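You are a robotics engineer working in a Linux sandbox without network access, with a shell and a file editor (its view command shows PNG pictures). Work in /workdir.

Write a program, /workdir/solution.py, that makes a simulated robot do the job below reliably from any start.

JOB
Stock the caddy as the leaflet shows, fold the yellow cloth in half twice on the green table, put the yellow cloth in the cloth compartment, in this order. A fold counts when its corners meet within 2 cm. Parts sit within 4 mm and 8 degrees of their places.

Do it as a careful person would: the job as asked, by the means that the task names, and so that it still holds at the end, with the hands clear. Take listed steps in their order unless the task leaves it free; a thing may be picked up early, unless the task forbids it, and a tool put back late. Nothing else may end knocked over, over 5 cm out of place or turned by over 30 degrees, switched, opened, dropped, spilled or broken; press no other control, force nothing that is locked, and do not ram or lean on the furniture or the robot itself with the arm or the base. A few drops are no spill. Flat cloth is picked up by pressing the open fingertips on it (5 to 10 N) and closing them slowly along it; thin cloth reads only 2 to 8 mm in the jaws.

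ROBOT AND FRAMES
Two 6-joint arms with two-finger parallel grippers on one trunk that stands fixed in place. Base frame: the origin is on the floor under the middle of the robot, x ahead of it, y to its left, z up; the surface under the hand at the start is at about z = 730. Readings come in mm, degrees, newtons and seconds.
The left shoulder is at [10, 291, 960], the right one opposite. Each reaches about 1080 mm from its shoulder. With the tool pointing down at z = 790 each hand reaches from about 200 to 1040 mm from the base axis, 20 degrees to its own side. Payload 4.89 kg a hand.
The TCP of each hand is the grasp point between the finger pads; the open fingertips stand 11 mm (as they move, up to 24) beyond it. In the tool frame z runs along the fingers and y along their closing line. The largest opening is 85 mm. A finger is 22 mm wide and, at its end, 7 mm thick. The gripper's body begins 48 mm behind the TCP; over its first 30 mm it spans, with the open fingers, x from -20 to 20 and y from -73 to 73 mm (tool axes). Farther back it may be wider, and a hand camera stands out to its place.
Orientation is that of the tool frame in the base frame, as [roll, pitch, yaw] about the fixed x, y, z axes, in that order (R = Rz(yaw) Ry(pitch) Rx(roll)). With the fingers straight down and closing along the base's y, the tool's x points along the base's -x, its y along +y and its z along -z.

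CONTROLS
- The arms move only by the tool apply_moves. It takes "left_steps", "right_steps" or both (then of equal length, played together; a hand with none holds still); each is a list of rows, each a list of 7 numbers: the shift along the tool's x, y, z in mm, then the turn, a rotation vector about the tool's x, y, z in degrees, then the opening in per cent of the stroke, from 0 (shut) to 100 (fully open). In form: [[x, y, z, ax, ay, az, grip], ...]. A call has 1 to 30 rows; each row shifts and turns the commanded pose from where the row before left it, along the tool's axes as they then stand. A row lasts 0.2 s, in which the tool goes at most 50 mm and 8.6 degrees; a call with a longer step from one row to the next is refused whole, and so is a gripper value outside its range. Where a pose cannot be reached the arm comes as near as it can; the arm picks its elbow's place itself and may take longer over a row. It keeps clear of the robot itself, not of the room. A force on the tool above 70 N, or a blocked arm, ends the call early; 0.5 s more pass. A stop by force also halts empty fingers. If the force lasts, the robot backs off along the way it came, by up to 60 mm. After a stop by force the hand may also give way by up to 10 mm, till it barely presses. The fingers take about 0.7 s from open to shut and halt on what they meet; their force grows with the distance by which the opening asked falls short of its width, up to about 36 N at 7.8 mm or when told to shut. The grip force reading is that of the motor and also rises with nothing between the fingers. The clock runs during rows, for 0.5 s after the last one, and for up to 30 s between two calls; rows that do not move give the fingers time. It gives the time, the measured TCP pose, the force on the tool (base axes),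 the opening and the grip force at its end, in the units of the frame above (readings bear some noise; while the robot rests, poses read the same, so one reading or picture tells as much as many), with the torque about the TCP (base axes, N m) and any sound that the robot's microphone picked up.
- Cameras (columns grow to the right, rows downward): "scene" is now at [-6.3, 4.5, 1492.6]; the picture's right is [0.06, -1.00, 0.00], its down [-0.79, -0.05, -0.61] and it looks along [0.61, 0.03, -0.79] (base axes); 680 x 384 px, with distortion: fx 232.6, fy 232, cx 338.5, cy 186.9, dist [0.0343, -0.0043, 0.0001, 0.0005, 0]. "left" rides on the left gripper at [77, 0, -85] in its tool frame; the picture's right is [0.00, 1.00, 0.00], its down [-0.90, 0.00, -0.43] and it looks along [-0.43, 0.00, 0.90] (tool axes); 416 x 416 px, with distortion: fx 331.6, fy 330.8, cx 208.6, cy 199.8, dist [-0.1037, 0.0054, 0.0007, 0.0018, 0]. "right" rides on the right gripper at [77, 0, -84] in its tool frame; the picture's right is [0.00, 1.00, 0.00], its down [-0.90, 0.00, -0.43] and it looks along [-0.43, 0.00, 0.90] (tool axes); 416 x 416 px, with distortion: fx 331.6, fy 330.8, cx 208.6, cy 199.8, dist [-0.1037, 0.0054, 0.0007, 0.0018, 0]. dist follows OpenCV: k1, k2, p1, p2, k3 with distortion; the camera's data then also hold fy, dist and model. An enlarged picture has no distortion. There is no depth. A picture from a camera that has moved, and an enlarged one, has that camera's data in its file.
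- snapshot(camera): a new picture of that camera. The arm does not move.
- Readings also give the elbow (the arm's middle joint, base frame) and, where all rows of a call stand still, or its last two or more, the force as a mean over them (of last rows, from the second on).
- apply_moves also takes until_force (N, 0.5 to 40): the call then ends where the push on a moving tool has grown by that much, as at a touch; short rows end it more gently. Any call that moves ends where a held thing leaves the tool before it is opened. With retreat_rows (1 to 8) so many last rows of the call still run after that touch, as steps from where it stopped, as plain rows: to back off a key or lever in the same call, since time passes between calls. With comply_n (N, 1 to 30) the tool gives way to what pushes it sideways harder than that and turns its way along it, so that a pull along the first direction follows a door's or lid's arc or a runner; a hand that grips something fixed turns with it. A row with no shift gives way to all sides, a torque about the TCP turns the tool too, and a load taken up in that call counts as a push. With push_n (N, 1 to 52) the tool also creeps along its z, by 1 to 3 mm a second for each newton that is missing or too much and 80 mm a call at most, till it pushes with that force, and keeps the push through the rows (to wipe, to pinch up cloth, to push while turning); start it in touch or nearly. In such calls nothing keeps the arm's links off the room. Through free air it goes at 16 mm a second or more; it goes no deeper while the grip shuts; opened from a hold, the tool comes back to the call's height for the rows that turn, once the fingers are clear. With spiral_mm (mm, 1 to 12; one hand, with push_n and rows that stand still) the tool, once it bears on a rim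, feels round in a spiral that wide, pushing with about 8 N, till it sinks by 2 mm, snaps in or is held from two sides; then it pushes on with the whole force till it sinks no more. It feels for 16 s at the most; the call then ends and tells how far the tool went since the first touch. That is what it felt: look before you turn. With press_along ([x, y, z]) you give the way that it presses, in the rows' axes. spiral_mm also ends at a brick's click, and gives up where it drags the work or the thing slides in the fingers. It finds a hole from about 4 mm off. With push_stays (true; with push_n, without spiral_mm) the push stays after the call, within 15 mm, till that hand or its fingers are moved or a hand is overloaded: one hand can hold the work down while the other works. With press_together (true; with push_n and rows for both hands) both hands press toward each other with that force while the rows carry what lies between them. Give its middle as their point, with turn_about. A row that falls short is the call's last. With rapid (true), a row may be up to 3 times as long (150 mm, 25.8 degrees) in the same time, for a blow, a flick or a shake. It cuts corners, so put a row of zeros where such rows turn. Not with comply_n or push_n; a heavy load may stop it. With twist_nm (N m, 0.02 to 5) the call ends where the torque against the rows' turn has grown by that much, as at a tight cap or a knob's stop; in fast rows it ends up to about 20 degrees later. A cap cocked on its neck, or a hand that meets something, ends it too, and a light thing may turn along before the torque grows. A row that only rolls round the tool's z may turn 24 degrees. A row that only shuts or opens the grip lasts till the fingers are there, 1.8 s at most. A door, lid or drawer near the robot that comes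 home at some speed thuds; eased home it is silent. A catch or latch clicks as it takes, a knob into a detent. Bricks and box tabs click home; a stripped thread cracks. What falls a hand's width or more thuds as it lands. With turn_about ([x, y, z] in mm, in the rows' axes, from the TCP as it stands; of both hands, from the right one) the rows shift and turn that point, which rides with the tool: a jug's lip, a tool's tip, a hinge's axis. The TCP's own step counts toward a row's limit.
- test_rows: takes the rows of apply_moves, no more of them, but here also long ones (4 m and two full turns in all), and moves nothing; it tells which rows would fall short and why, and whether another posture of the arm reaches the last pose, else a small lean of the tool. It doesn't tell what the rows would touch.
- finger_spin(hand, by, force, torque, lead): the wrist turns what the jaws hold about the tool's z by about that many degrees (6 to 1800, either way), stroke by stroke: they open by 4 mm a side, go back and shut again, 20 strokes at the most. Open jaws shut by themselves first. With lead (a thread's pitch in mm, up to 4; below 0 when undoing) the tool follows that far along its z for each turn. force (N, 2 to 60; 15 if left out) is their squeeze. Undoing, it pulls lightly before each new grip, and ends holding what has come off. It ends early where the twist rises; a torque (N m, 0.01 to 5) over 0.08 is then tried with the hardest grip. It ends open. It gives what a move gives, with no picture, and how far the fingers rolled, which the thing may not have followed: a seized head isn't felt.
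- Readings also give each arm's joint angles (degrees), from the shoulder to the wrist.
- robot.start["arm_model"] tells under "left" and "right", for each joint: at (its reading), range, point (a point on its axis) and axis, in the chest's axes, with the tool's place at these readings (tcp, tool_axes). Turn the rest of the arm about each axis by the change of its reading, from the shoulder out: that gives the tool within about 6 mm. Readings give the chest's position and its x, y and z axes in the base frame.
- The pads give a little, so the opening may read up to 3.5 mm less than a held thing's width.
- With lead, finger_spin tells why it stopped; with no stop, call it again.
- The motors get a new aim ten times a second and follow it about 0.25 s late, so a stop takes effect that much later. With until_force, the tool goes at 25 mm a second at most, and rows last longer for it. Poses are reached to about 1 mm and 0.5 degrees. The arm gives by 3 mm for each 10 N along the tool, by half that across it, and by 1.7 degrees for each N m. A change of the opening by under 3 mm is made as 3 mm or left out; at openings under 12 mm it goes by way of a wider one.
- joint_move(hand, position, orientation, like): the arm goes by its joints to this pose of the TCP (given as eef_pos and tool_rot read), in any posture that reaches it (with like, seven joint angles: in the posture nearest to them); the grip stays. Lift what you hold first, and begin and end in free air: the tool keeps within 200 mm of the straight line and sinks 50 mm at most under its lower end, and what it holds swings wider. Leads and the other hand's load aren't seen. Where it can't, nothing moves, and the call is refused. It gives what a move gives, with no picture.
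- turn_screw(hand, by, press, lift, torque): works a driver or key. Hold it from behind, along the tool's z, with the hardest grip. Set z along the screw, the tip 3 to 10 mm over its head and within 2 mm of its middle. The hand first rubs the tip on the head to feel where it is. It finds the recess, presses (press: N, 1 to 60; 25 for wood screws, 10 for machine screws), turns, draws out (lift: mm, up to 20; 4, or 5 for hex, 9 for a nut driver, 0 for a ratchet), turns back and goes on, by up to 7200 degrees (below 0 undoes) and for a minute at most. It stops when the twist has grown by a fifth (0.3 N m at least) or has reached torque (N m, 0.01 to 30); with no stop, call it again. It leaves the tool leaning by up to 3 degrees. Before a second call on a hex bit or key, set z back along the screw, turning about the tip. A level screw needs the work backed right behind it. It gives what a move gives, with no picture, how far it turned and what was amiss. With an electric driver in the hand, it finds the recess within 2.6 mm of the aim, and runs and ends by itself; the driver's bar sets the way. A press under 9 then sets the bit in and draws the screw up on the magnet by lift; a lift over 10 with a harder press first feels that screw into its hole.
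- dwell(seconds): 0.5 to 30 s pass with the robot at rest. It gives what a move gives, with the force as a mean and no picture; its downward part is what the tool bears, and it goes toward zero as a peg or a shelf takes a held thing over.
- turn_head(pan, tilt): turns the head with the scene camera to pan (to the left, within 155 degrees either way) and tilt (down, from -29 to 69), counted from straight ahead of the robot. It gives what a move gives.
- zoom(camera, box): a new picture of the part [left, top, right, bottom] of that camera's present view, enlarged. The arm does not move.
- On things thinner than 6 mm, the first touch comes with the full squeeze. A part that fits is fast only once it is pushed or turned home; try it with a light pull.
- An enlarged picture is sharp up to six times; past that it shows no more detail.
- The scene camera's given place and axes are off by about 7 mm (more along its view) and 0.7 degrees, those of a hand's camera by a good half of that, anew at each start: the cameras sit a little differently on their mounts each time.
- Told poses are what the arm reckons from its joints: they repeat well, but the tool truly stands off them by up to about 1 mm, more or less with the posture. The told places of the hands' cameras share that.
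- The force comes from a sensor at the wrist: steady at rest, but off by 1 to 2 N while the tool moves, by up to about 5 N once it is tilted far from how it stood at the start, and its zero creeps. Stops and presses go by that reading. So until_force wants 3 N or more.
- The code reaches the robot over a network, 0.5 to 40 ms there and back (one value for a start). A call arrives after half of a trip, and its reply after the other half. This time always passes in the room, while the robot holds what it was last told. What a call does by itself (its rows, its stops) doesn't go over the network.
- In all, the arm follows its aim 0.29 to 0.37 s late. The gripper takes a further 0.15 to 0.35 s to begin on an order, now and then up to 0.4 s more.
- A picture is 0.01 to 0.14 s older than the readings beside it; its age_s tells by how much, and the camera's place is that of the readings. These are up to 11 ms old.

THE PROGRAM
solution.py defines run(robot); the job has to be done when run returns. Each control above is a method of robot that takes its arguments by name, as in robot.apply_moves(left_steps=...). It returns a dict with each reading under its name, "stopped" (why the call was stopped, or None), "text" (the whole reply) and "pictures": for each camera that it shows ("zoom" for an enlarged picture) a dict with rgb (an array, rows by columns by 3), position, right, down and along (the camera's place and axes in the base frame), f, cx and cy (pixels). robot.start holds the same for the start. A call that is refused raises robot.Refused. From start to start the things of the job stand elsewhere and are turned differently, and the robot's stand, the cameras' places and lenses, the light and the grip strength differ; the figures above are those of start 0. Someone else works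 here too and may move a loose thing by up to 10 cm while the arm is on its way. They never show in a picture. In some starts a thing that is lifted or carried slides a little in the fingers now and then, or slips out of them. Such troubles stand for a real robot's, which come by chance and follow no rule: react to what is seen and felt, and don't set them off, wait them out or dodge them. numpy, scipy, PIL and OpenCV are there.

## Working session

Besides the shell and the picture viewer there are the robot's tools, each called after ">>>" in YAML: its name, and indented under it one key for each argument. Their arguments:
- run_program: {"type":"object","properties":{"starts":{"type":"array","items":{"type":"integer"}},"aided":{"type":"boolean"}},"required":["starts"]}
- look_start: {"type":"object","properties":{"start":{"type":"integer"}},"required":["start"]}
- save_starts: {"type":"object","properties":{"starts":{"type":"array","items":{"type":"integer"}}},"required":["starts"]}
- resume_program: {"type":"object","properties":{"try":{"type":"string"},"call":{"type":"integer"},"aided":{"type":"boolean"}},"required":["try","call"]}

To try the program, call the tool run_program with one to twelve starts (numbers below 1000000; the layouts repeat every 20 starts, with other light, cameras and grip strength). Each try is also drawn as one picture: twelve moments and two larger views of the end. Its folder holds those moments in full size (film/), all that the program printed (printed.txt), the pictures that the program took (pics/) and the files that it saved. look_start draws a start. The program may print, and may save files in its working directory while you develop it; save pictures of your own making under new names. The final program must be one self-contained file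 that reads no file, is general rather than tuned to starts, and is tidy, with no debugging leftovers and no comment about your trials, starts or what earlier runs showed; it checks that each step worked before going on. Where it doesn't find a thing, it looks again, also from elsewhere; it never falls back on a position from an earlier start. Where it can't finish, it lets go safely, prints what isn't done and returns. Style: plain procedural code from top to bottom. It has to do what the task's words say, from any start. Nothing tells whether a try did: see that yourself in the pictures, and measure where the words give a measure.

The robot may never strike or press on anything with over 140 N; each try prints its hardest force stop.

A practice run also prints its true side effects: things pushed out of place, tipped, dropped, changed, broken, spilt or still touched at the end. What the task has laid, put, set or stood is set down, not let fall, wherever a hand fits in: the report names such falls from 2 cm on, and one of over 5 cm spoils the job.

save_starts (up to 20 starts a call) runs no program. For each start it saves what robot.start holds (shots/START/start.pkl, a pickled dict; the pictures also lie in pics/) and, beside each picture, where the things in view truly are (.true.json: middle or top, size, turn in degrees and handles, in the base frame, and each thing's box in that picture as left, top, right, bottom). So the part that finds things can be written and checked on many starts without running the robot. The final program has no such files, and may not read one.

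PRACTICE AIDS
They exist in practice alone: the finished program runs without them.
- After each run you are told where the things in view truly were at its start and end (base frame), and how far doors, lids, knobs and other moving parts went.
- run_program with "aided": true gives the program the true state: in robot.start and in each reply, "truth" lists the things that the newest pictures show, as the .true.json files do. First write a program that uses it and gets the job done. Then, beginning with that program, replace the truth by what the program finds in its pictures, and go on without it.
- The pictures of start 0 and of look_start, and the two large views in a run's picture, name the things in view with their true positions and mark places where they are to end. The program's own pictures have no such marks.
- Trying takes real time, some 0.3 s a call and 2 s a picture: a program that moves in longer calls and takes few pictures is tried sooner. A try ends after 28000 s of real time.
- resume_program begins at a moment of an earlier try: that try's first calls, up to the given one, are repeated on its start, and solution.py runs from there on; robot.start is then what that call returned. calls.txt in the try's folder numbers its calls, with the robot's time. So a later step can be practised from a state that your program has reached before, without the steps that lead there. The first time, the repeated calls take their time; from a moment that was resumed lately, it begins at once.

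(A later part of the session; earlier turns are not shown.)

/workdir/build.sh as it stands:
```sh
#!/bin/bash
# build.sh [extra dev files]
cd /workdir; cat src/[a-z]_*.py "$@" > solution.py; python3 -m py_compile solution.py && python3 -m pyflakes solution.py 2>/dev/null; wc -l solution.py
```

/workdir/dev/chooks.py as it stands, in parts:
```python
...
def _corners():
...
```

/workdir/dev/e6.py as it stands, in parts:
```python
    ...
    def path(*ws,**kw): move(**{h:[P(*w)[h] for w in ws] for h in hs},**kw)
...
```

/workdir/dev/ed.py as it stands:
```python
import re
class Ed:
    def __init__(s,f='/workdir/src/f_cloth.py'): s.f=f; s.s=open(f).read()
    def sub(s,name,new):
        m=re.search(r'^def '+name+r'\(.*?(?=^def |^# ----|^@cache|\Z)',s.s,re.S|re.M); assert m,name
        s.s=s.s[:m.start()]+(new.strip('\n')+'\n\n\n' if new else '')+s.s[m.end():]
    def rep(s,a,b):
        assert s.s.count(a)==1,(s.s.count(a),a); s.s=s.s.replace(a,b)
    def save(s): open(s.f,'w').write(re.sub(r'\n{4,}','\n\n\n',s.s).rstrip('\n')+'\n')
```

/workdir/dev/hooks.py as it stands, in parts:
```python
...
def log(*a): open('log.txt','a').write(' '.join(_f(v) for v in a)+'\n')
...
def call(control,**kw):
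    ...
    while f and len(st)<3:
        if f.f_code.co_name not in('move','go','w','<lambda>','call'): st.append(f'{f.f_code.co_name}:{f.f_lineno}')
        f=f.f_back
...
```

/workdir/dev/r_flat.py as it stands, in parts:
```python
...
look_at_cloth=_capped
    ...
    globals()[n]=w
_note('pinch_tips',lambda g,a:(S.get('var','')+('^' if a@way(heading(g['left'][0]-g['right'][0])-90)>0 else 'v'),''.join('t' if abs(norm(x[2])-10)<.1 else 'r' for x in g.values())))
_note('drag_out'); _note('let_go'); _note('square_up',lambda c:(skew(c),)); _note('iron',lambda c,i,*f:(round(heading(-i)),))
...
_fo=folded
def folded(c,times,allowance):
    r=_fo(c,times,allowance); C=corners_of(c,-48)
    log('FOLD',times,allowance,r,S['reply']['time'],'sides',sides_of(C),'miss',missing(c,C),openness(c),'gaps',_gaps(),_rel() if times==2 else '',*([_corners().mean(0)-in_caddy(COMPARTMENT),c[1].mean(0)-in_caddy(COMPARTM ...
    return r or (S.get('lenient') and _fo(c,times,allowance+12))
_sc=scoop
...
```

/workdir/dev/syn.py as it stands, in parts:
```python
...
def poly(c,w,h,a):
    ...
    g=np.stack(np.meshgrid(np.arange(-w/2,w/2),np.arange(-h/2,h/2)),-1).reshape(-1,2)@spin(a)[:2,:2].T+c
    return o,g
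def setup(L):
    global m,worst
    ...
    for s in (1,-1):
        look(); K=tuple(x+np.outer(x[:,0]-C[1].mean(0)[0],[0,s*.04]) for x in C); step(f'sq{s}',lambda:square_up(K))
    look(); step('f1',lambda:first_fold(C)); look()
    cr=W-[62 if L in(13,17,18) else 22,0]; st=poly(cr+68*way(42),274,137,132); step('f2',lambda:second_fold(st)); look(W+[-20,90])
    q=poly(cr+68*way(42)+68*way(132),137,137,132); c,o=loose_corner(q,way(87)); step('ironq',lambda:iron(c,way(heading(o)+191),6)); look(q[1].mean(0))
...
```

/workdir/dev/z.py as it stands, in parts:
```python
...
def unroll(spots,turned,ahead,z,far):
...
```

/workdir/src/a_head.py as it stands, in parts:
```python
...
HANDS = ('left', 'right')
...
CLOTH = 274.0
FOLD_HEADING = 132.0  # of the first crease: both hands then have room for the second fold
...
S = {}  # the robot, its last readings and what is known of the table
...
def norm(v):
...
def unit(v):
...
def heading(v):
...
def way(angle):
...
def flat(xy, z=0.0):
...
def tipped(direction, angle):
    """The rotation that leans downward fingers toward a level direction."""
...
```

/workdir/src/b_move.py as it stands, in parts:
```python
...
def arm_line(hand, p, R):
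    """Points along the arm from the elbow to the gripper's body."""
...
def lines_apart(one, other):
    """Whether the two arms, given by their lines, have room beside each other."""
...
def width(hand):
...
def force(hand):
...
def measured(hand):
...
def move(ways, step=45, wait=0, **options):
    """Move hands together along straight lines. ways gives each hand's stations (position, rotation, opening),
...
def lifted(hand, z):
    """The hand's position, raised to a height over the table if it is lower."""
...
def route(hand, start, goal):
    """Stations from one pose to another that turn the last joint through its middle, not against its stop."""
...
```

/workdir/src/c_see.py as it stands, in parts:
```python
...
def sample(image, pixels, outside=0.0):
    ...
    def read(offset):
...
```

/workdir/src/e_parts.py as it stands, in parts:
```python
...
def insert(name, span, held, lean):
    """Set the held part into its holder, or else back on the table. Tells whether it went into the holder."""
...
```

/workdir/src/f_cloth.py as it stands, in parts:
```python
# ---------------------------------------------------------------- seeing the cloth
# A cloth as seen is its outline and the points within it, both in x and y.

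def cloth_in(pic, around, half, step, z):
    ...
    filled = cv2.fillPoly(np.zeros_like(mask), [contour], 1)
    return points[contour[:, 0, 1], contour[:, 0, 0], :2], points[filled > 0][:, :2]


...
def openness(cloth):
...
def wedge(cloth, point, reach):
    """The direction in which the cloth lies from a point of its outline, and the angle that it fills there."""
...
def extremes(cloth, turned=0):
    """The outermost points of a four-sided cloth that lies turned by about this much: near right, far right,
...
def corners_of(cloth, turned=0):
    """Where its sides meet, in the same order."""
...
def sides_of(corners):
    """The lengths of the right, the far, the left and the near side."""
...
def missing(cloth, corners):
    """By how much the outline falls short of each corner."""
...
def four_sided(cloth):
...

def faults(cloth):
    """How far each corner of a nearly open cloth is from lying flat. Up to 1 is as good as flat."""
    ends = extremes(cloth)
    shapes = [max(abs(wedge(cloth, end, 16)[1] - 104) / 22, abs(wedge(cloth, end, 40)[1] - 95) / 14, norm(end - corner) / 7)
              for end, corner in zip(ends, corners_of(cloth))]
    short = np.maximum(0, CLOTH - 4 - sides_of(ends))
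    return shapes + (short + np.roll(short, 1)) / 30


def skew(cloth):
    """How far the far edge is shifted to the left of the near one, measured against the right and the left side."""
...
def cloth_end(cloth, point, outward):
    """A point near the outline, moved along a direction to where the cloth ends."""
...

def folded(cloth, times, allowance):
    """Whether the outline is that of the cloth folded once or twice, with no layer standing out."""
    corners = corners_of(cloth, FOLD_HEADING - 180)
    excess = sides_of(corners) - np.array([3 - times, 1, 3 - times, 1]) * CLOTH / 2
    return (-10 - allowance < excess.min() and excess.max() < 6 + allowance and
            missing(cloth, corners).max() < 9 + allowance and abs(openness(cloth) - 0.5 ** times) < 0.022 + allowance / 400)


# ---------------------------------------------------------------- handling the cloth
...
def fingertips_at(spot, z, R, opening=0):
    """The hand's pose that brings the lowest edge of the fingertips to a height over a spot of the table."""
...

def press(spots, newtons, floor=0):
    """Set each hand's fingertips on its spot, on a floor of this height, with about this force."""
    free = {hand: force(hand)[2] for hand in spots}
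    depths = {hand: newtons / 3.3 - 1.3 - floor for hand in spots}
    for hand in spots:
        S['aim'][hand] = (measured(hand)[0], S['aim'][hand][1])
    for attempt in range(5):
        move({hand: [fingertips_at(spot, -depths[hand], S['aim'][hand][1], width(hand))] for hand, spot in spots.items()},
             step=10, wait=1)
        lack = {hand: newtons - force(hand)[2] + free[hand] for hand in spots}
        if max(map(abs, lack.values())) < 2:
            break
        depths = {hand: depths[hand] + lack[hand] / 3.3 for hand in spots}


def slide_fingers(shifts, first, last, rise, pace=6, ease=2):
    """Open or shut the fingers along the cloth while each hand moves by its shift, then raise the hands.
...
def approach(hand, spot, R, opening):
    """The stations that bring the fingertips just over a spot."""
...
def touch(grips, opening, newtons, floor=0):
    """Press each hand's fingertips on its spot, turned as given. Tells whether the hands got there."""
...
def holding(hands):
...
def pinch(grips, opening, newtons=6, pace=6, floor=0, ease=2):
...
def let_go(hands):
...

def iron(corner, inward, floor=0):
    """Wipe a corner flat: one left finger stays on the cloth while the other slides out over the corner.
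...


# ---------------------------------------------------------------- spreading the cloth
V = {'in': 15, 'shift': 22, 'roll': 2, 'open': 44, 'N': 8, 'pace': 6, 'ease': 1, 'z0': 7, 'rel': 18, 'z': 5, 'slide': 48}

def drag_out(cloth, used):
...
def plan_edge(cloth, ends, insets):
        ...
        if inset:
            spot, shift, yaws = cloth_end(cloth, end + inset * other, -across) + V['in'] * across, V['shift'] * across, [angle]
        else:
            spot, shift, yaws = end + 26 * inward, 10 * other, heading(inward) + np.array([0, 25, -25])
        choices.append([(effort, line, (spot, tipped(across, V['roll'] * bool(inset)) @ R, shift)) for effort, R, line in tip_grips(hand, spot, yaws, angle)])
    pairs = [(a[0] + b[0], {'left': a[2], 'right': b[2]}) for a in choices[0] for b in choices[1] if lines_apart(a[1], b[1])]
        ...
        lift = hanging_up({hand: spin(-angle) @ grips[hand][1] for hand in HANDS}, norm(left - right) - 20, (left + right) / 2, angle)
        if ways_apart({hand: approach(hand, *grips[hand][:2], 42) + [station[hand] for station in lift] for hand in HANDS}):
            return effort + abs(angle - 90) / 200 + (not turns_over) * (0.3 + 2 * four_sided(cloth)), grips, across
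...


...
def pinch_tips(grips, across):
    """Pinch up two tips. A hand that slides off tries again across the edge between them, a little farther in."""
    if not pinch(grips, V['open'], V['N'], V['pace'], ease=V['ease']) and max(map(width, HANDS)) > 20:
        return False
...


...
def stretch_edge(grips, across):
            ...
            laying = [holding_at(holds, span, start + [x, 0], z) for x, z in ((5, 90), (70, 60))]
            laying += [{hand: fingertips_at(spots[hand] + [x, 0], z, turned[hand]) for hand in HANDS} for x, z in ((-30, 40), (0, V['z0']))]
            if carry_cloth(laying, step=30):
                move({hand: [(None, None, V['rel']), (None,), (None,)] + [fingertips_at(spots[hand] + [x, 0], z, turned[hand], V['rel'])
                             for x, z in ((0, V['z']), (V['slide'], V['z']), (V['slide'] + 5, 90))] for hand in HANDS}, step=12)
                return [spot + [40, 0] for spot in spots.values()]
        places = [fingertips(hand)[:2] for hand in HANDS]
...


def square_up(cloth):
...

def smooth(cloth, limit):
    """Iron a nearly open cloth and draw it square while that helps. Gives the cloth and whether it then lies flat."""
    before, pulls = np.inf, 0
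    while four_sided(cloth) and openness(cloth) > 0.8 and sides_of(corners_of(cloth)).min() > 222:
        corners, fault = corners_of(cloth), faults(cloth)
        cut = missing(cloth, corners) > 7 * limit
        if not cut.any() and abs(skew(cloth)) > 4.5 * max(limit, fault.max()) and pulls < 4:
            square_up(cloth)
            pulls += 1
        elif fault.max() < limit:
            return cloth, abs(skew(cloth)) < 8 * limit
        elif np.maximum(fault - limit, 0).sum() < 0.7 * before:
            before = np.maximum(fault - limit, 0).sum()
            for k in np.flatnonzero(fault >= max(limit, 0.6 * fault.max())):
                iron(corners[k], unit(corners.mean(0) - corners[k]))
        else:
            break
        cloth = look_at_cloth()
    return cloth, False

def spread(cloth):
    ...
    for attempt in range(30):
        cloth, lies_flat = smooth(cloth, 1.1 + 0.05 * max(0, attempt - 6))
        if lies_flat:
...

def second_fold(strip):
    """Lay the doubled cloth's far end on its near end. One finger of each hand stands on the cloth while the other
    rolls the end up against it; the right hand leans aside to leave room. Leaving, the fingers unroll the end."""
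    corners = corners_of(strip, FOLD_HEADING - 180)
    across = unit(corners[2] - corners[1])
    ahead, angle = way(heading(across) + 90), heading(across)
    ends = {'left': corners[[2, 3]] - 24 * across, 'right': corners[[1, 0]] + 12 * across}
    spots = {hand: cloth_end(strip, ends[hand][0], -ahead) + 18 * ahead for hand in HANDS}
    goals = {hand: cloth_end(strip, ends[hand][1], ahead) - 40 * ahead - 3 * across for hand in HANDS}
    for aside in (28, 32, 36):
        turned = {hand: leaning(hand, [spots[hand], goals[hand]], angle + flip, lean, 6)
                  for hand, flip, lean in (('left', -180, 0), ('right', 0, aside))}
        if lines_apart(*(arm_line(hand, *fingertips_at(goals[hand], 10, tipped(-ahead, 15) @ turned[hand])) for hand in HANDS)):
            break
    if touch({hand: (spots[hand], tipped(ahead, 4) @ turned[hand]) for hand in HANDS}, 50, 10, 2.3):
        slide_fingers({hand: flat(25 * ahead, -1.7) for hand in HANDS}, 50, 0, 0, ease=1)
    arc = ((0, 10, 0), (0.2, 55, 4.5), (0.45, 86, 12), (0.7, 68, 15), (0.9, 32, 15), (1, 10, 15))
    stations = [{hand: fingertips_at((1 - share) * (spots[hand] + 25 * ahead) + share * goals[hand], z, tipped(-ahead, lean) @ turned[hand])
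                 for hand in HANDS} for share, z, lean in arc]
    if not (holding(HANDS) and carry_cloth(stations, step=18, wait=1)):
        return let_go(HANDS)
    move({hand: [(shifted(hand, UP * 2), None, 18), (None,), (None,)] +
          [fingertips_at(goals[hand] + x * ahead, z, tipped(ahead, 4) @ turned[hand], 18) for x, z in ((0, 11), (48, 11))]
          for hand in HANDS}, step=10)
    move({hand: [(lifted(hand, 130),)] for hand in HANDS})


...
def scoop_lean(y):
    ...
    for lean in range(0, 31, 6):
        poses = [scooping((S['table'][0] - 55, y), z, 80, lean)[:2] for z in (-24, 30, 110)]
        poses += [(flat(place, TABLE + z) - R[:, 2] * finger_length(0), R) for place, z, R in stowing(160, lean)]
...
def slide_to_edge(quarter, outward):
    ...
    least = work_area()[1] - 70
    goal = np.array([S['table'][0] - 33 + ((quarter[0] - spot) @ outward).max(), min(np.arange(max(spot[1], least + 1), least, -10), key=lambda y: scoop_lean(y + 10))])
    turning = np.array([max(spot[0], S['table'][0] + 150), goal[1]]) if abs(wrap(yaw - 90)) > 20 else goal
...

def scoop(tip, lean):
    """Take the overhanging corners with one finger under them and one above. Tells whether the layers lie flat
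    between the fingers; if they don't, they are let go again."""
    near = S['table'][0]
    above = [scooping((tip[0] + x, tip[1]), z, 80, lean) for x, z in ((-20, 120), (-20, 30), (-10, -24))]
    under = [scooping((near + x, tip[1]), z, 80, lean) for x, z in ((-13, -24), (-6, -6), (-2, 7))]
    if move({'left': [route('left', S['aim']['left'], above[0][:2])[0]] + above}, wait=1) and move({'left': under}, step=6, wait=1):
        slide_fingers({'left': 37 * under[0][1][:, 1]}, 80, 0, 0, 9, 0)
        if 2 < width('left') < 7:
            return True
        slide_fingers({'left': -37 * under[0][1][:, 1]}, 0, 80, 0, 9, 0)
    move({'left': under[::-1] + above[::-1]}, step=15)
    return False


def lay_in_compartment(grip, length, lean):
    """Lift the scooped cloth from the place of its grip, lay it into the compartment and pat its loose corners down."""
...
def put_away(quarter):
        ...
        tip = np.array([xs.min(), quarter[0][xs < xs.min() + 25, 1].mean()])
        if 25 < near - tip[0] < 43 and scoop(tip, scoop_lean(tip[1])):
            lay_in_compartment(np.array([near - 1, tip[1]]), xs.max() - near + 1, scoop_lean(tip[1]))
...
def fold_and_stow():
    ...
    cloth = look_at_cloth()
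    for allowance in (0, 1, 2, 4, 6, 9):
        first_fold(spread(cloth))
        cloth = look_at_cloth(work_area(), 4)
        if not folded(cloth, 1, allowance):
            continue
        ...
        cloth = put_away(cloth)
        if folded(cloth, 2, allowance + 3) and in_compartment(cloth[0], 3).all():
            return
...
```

View /workdir/pics/m.png

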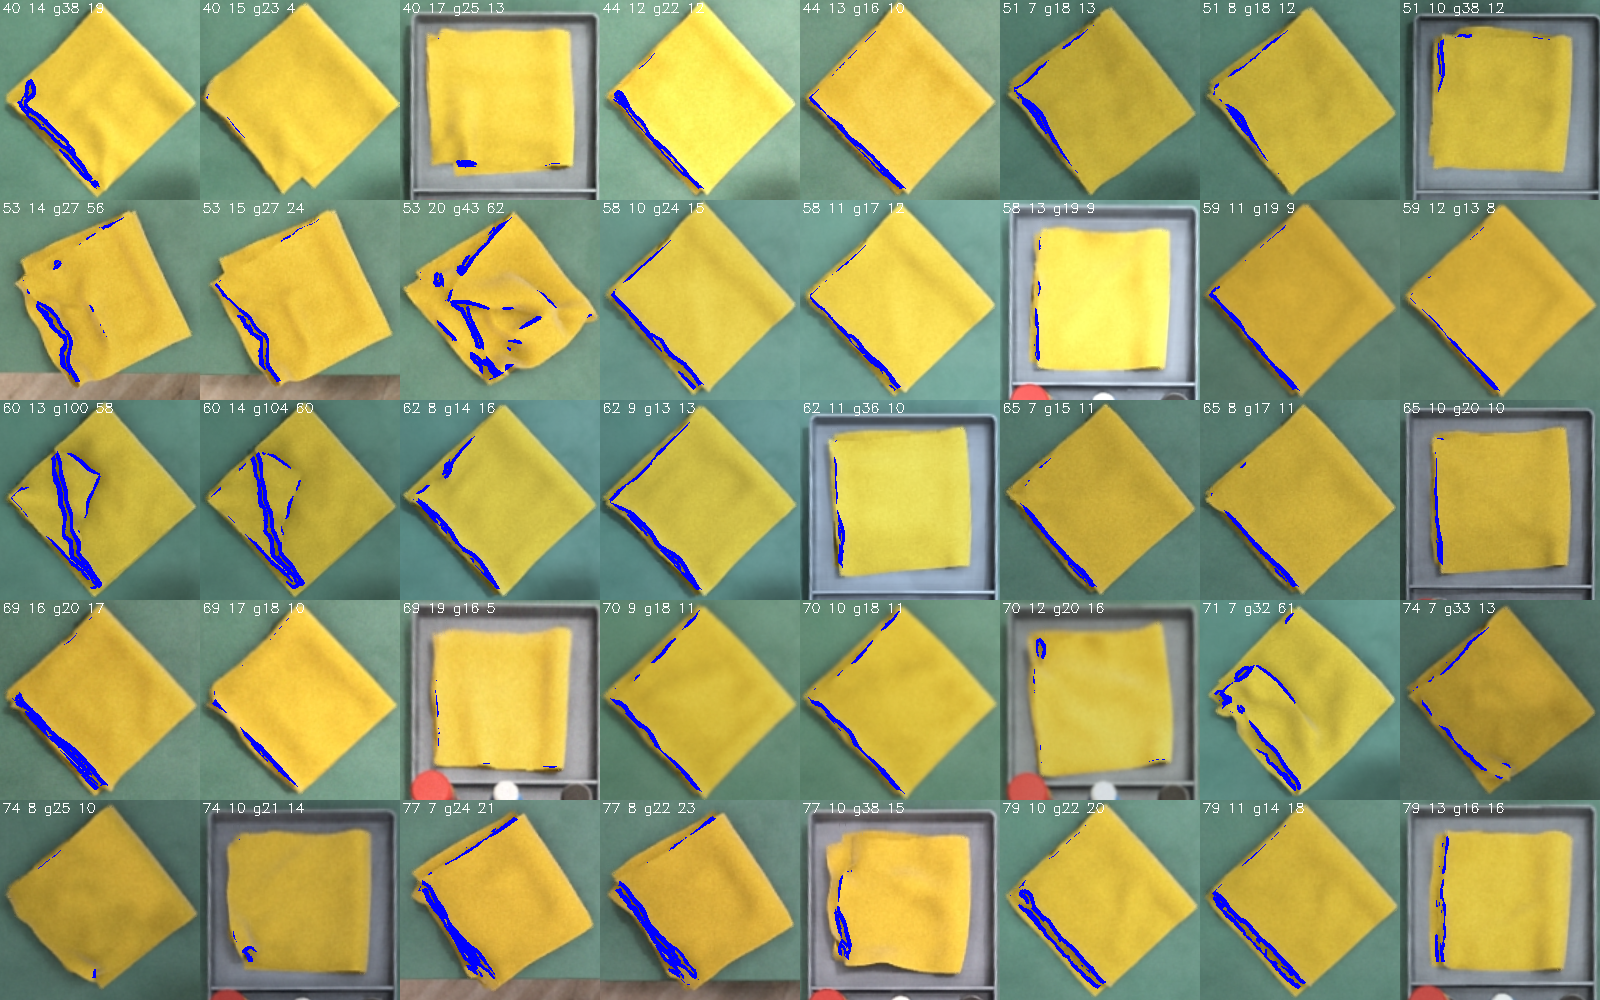

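```bash
cd /workdir; cp -r src bak/src_065; cat > /tmp/e3.py <<'EOF'
import sys; sys.path.insert(0,'dev')
from ed import Ed
e=Ed()
e.rep("V = {'in': 15, 'shift': 22, 'roll': 2, 'open': 44, 'N': 8, 'pace': 6, 'ease': 1, 'z0': 7, 'rel': 18, 'z': 5, 'slide': 48}\n","")
e.rep("# A cloth as seen is its outline and the points within it, both in x and y.","# A cloth as seen is its outline and the points within it, both in x and y, and how far inside the outline\n# the edges of its layers show.")
e.rep('''    return points[contour[:, 0, 1], contour[:, 0, 0], :2], points[filled > 0][:, :2]
''','''    shade = np.log(cv2.GaussianBlur(sample(pic['rgb'][..., 0].astype(np.float32), pixels), (0, 0), 0.8) + 5)
    edges = cv2.morphologyEx(shade, cv2.MORPH_GRADIENT, np.ones((3, 3))) > 0.1
    depths = np.sort(cv2.distanceTransform(filled, cv2.DIST_L2, 5) * edges, axis=None)
    return points[contour[:, 0, 1], contour[:, 0, 0], :2], points[filled > 0][:, :2], step * depths[-6]
''')
e.sub('faults','''
def faults(cloth):
    """How far each corner of a nearly open cloth is from lying flat. Up to 1 is as good as flat.
    Short sides are mostly put down to the far hem, which was held last."""
    ends = extremes(cloth)
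    shapes = [max(abs(wedge(cloth, end, 16)[1] - 104) / 22, abs(wedge(cloth, end, 40)[1] - 95) / 14, norm(end - corner) / 7)
              for end, corner in zip(ends, corners_of(cloth))]
    short = np.maximum(0, CLOTH - 4 - sides_of(ends))
    return shapes + (short + np.roll(short, 1)) / [40, 18, 18, 40]
''')
e.sub('folded','''
def folded(cloth, times, allowance):
    """Whether the cloth has the shape of one folded once or twice, with no layer standing out or turned back."""
    corners = corners_of(cloth, FOLD_HEADING - 180)
    excess = sides_of(corners) - np.array([3 - times, 1, 3 - times, 1]) * CLOTH / 2
    return (-10 - allowance < excess.min() and excess.max() < 4.5 + allowance and missing(cloth, corners).max() < 7.5 + allowance and
            abs(openness(cloth) - 0.5 ** times) < 0.022 + allowance / 400 and cloth[2] < 20 + allowance)
''')
e.sub('press','''
def press(spots, newtons, floor=0):
    """Set each hand's fingertips gently on its spot, on a floor of this height, with about this force."""
    free = {hand: force(hand)[2] for hand in spots}
    heights = {hand: floor + np.array([4.5, 2, 1.3 - newtons / 3.3]) for hand in spots}
    for hand in spots:
        S['aim'][hand] = (measured(hand)[0], S['aim'][hand][1])
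    for attempt in range(5):
        move({hand: [fingertips_at(spot, z, S['aim'][hand][1], width(hand)) for z in heights[hand]] for hand, spot in spots.items()},
             step=10, wait=1)
        lack = {hand: newtons - force(hand)[2] + free[hand] for hand in spots}
        if max(map(abs, lack.values())) < 2:
            break
        heights = {hand: heights[hand][-1:] - np.clip(lack[hand] / 3.3, -3, 3) for hand in spots}
''')
e.rep("+ V['in'] * across, V['shift'] * across, [angle]","+ 11 * across, 18 * across, [angle]")
e.rep('''        choices.append([(effort, line, (spot, tipped(across, V['roll'] * bool(inset)) @ R, shift)) for effort, R, line in tip_grips(hand, spot, yaws, angle)])''',
'''        tilt = tipped(across, 2 if inset else 0)
        choices.append([(effort, line, (spot, tilt @ R, shift)) for effort, R, line in tip_grips(hand, spot, yaws, angle)])''')
e.rep("pinch(grips, V['open'], V['N'], V['pace'], ease=V['ease'])","pinch(grips, 36, 8, ease=1)")
e.rep("approach(hand, *grips[hand][:2], 42)","approach(hand, *grips[hand][:2], 36)")
e.rep("((-30, 40), (0, V['z0']))","((-30, 40), (0, 7))")
e.rep('''                move({hand: [(None, None, V['rel']), (None,), (None,)] + [fingertips_at(spots[hand] + [x, 0], z, turned[hand], V['rel'])
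                             for x, z in ((0, V['z']), (V['slide'], V['z']), (V['slide'] + 5, 90))] for hand in HANDS}, step=12)
''','''                unroll(spots, turned, way(0), 5)
''')
e.rep('''def iron(corner''','''def unroll(spots, turned, ahead, z):
    """Let go of a rolled-up hem and brush it open: the fingers slide ahead, low over the cloth, and rise."""
    move({hand: [(None, None, 18), (None,), (None,)] + [fingertips_at(spot + x * ahead, z, turned[hand], 18) for x in (0, 48)]
          for hand, spot in spots.items()}, step=11)
    move({hand: [(lifted(hand, 130),)] for hand in spots})


def iron(corner''')
e.sub('smooth','''
def smooth(cloth, limit):
    """Iron a nearly open cloth and draw it square while that helps. Gives the cloth and whether it then lies flat."""
    before, pulls = np.inf, 0
    while four_sided(cloth) and openness(cloth) > 0.8 and sides_of(corners_of(cloth)).min() > 222:
        corners, fault = corners_of(cloth), faults(cloth)
        excess = np.maximum(fault - 0.85, 0).sum()
        if missing(cloth, corners).max() < 7 * limit and abs(skew(cloth)) > 4 * max(limit, fault.max()) and pulls < 4:
            square_up(cloth)
            pulls += 1
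        elif 0.15 < excess < 0.7 * before:
            before = excess
            for k in np.flatnonzero(fault > max(0.9, 0.55 * fault.max())):
                iron(corners[k], unit(corners.mean(0) - corners[k]))
        else:
            return cloth, fault.max() < limit and abs(skew(cloth)) < 7 * limit
        cloth = look_at_cloth()
    return cloth, False
''')
e.rep("smooth(cloth, 1.1 + 0.05 * max(0, attempt - 6))","smooth(cloth, 1.25 + 0.05 * max(0, attempt - 6))")
e.sub('second_fold','''
def second_fold(strip):
    """Lay the doubled cloth's far end on its near end. One finger of each hand stands on the cloth while the other
    rolls the end up against it; the right hand leans aside to leave room."""
    corners = corners_of(strip, FOLD_HEADING - 180)
    angle = heading(corners[3] - corners[2]) - 90
    across, ahead = way(angle), way(angle + 90)
    ends = {'left': corners[2] - 24 * across, 'right': corners[1] + 12 * across}
    spots = {hand: cloth_end(strip, end, -ahead) + 18 * ahead for hand, end in ends.items()}
    goals = {hand: cloth_end(strip, end + CLOTH * ahead, ahead) - 40 * ahead + 3 * across for hand, end in ends.items()}
    for aside in (28, 32, 36):
        turned = {hand: leaning(hand, [spots[hand], goals[hand]], angle + flip, lean, 6)
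                  for hand, flip, lean in (('left', -180, 0), ('right', 0, aside))}
        if lines_apart(*(arm_line(hand, *fingertips_at(goals[hand], 10, tipped(-ahead, 15) @ turned[hand])) for hand in HANDS)):
            break
    tilted = {hand: tipped(ahead, 4) @ turned[hand] for hand in HANDS}
    if touch({hand: (spots[hand], tilted[hand]) for hand in HANDS}, 50, 10, 2.3):
        slide_fingers({hand: flat(25 * ahead, -1.7) for hand in HANDS}, 50, 0, 0, ease=1)
    arc = ((0, 10, 0), (0.2, 55, 4.5), (0.45, 86, 12), (0.7, 68, 15), (0.9, 32, 15), (1, 11, 15))
    stations = [{hand: fingertips_at((1 - share) * (spots[hand] + 25 * ahead) + share * goals[hand], z, tipped(-ahead, lean) @ turned[hand])
                 for hand in HANDS} for share, z, lean in arc]
    if holding(HANDS) and carry_cloth(stations, step=18, wait=1):
        unroll(goals, tilted, ahead, 11)
    else:
        let_go(HANDS)
''')
e.rep("S['table'][0] - 33 + ((quarter[0] - spot) @ outward).max(),","S['table'][0] - 31 + ((quarter[0] - spot) @ outward).max(),")
e.rep("if 25 < near - tip[0] < 43 and","if 23 < near - tip[0] < 38 and")
e.rep("poses = [scooping((S['table'][0] - 55, y), z, 80, lean)[:2] for z in (-24, 30, 110)]","poses = [scooping((S['table'][0] - 50, y), z, 85, lean)[:2] for z in (-24, 30, 110)]")
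e.sub('scoop','''
def scoop(tip, lean):
    """Take the overhanging corners with one finger above them and one that comes up from well below, under any that
    droop. Tells whether the layers lie flat between the fingers; if they don't, they are let go again."""
    near = S['table'][0]
    rise = (tip[0] - near + 20) / 0.82
    above = [scooping((tip[0] + x, tip[1]), z, 85, lean) for x, z in ((-20, 120), (-20, 30), (-6, -20))]
    under = [scooping((near + x, tip[1]), z, 85, lean) for x, z in ((rise - 10, -34), (rise, -34), (rise / 2 - 3, -10), (-2, 7))]
    if move({'left': [route('left', S['aim']['left'], above[0][:2])[0]] + above}, wait=1) and move({'left': under}, step=6, wait=1):
        slide_fingers({'left': 39.5 * under[0][1][:, 1]}, 85, 0, 0, 9, 0)
        if 2 < width('left') < 7:
            return True
        slide_fingers({'left': -39.5 * under[0][1][:, 1]}, 0, 85, 0, 9, 0)
    move({'left': under[::-1] + above[::-1]}, step=15)
    return False
''')
e.rep("for allowance in (0, 1, 2, 4, 6, 9):","for allowance in (0, 0, 1, 1, 2, 3, 5, 8):")
e.rep("if not folded(cloth, 1, allowance):","if not folded(cloth, 1, allowance + 1):")
e.rep("if folded(cloth, 2, allowance + 3) and","if folded(cloth, 2, allowance + 1) and")
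e.save()
s=open('dev/syn.py').read()
s=s.replace("return o,g\n","return o,g,0\n").replace("for x in C); step(f'sq","for x in C[:2]); step(f'sq")
open('dev/syn.py','w').write(s)
s=open('dev/r_flat.py').read()
s=s.replace("openness(c),'gaps'","openness(c),'seam',round(c[2]),'gaps'")
s=s.replace("return r or (S.get('lenient') and _fo(c,times,allowance+12))","return r or (S.get('lenient') and _fo(c,times,allowance+6))")
s+='''
_call2=call
def call(control,**kw):
    r=_call2(control,**kw)
    if S.get('flat') and control=='apply_moves' and _corners() is not None: log('   C',(_corners()-[0,0,730]).round().astype(int).tolist())
    return r
'''
s=s.replace("abs(norm(x[2])-10)<.1","abs(norm(x[2])-10)<.1")
open('dev/r_flat.py','w').write(s)
EOF
python3 /tmp/e3.py; sed -i "s/f.f_code.co_name not in('move','go','w','<lambda>','call')/f.f_code.co_name not in('move','go','w','<lambda>','call')/" dev/hooks.py; ./build.sh; python3 dev/syn.py 15 11 13 9 0; grep -n "^def sample" -A8 src/c_see.py
```

```text
1814 solution.py

 15: dir [ 1. -0.] f1 C4 | f2 roll166 | dy -161 lean 24 lay C-11 | 
 11: dir [ 1. -0.] f1 C4 | dy -161 lean 12 lay C-10 | 
 13: dir [1. 0.] look far813 | look far815 | f1 far819 | dy 8 lean 6 lay C-10 | 
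 9: dir [1. 0.] look far810 | f1 C4 | dy 8 lean 18 lay C-11 | 
 0: dir [1. 0.] f1 C4 | dy -71 lean 0 lay C1 | 16:def sample(image, pixels, outside=0.0):
17-    return map_coordinates(image, [pixels[..., 1], pixels[..., 0]], order=1, cval=outside)
18-
19-
20-def remounted(pic, error):
21-    """The picture with its camera shifted and turned by the error of its mount."""
22-    axes = np.array([pic['right'], pic['down'], pic['along']])
23-    right, downward, along = turn(error[3:]) @ axes
24-    return dict(pic, position=pic['position'] + error[:3] @ axes, right=right, down=downward, along=along)
```

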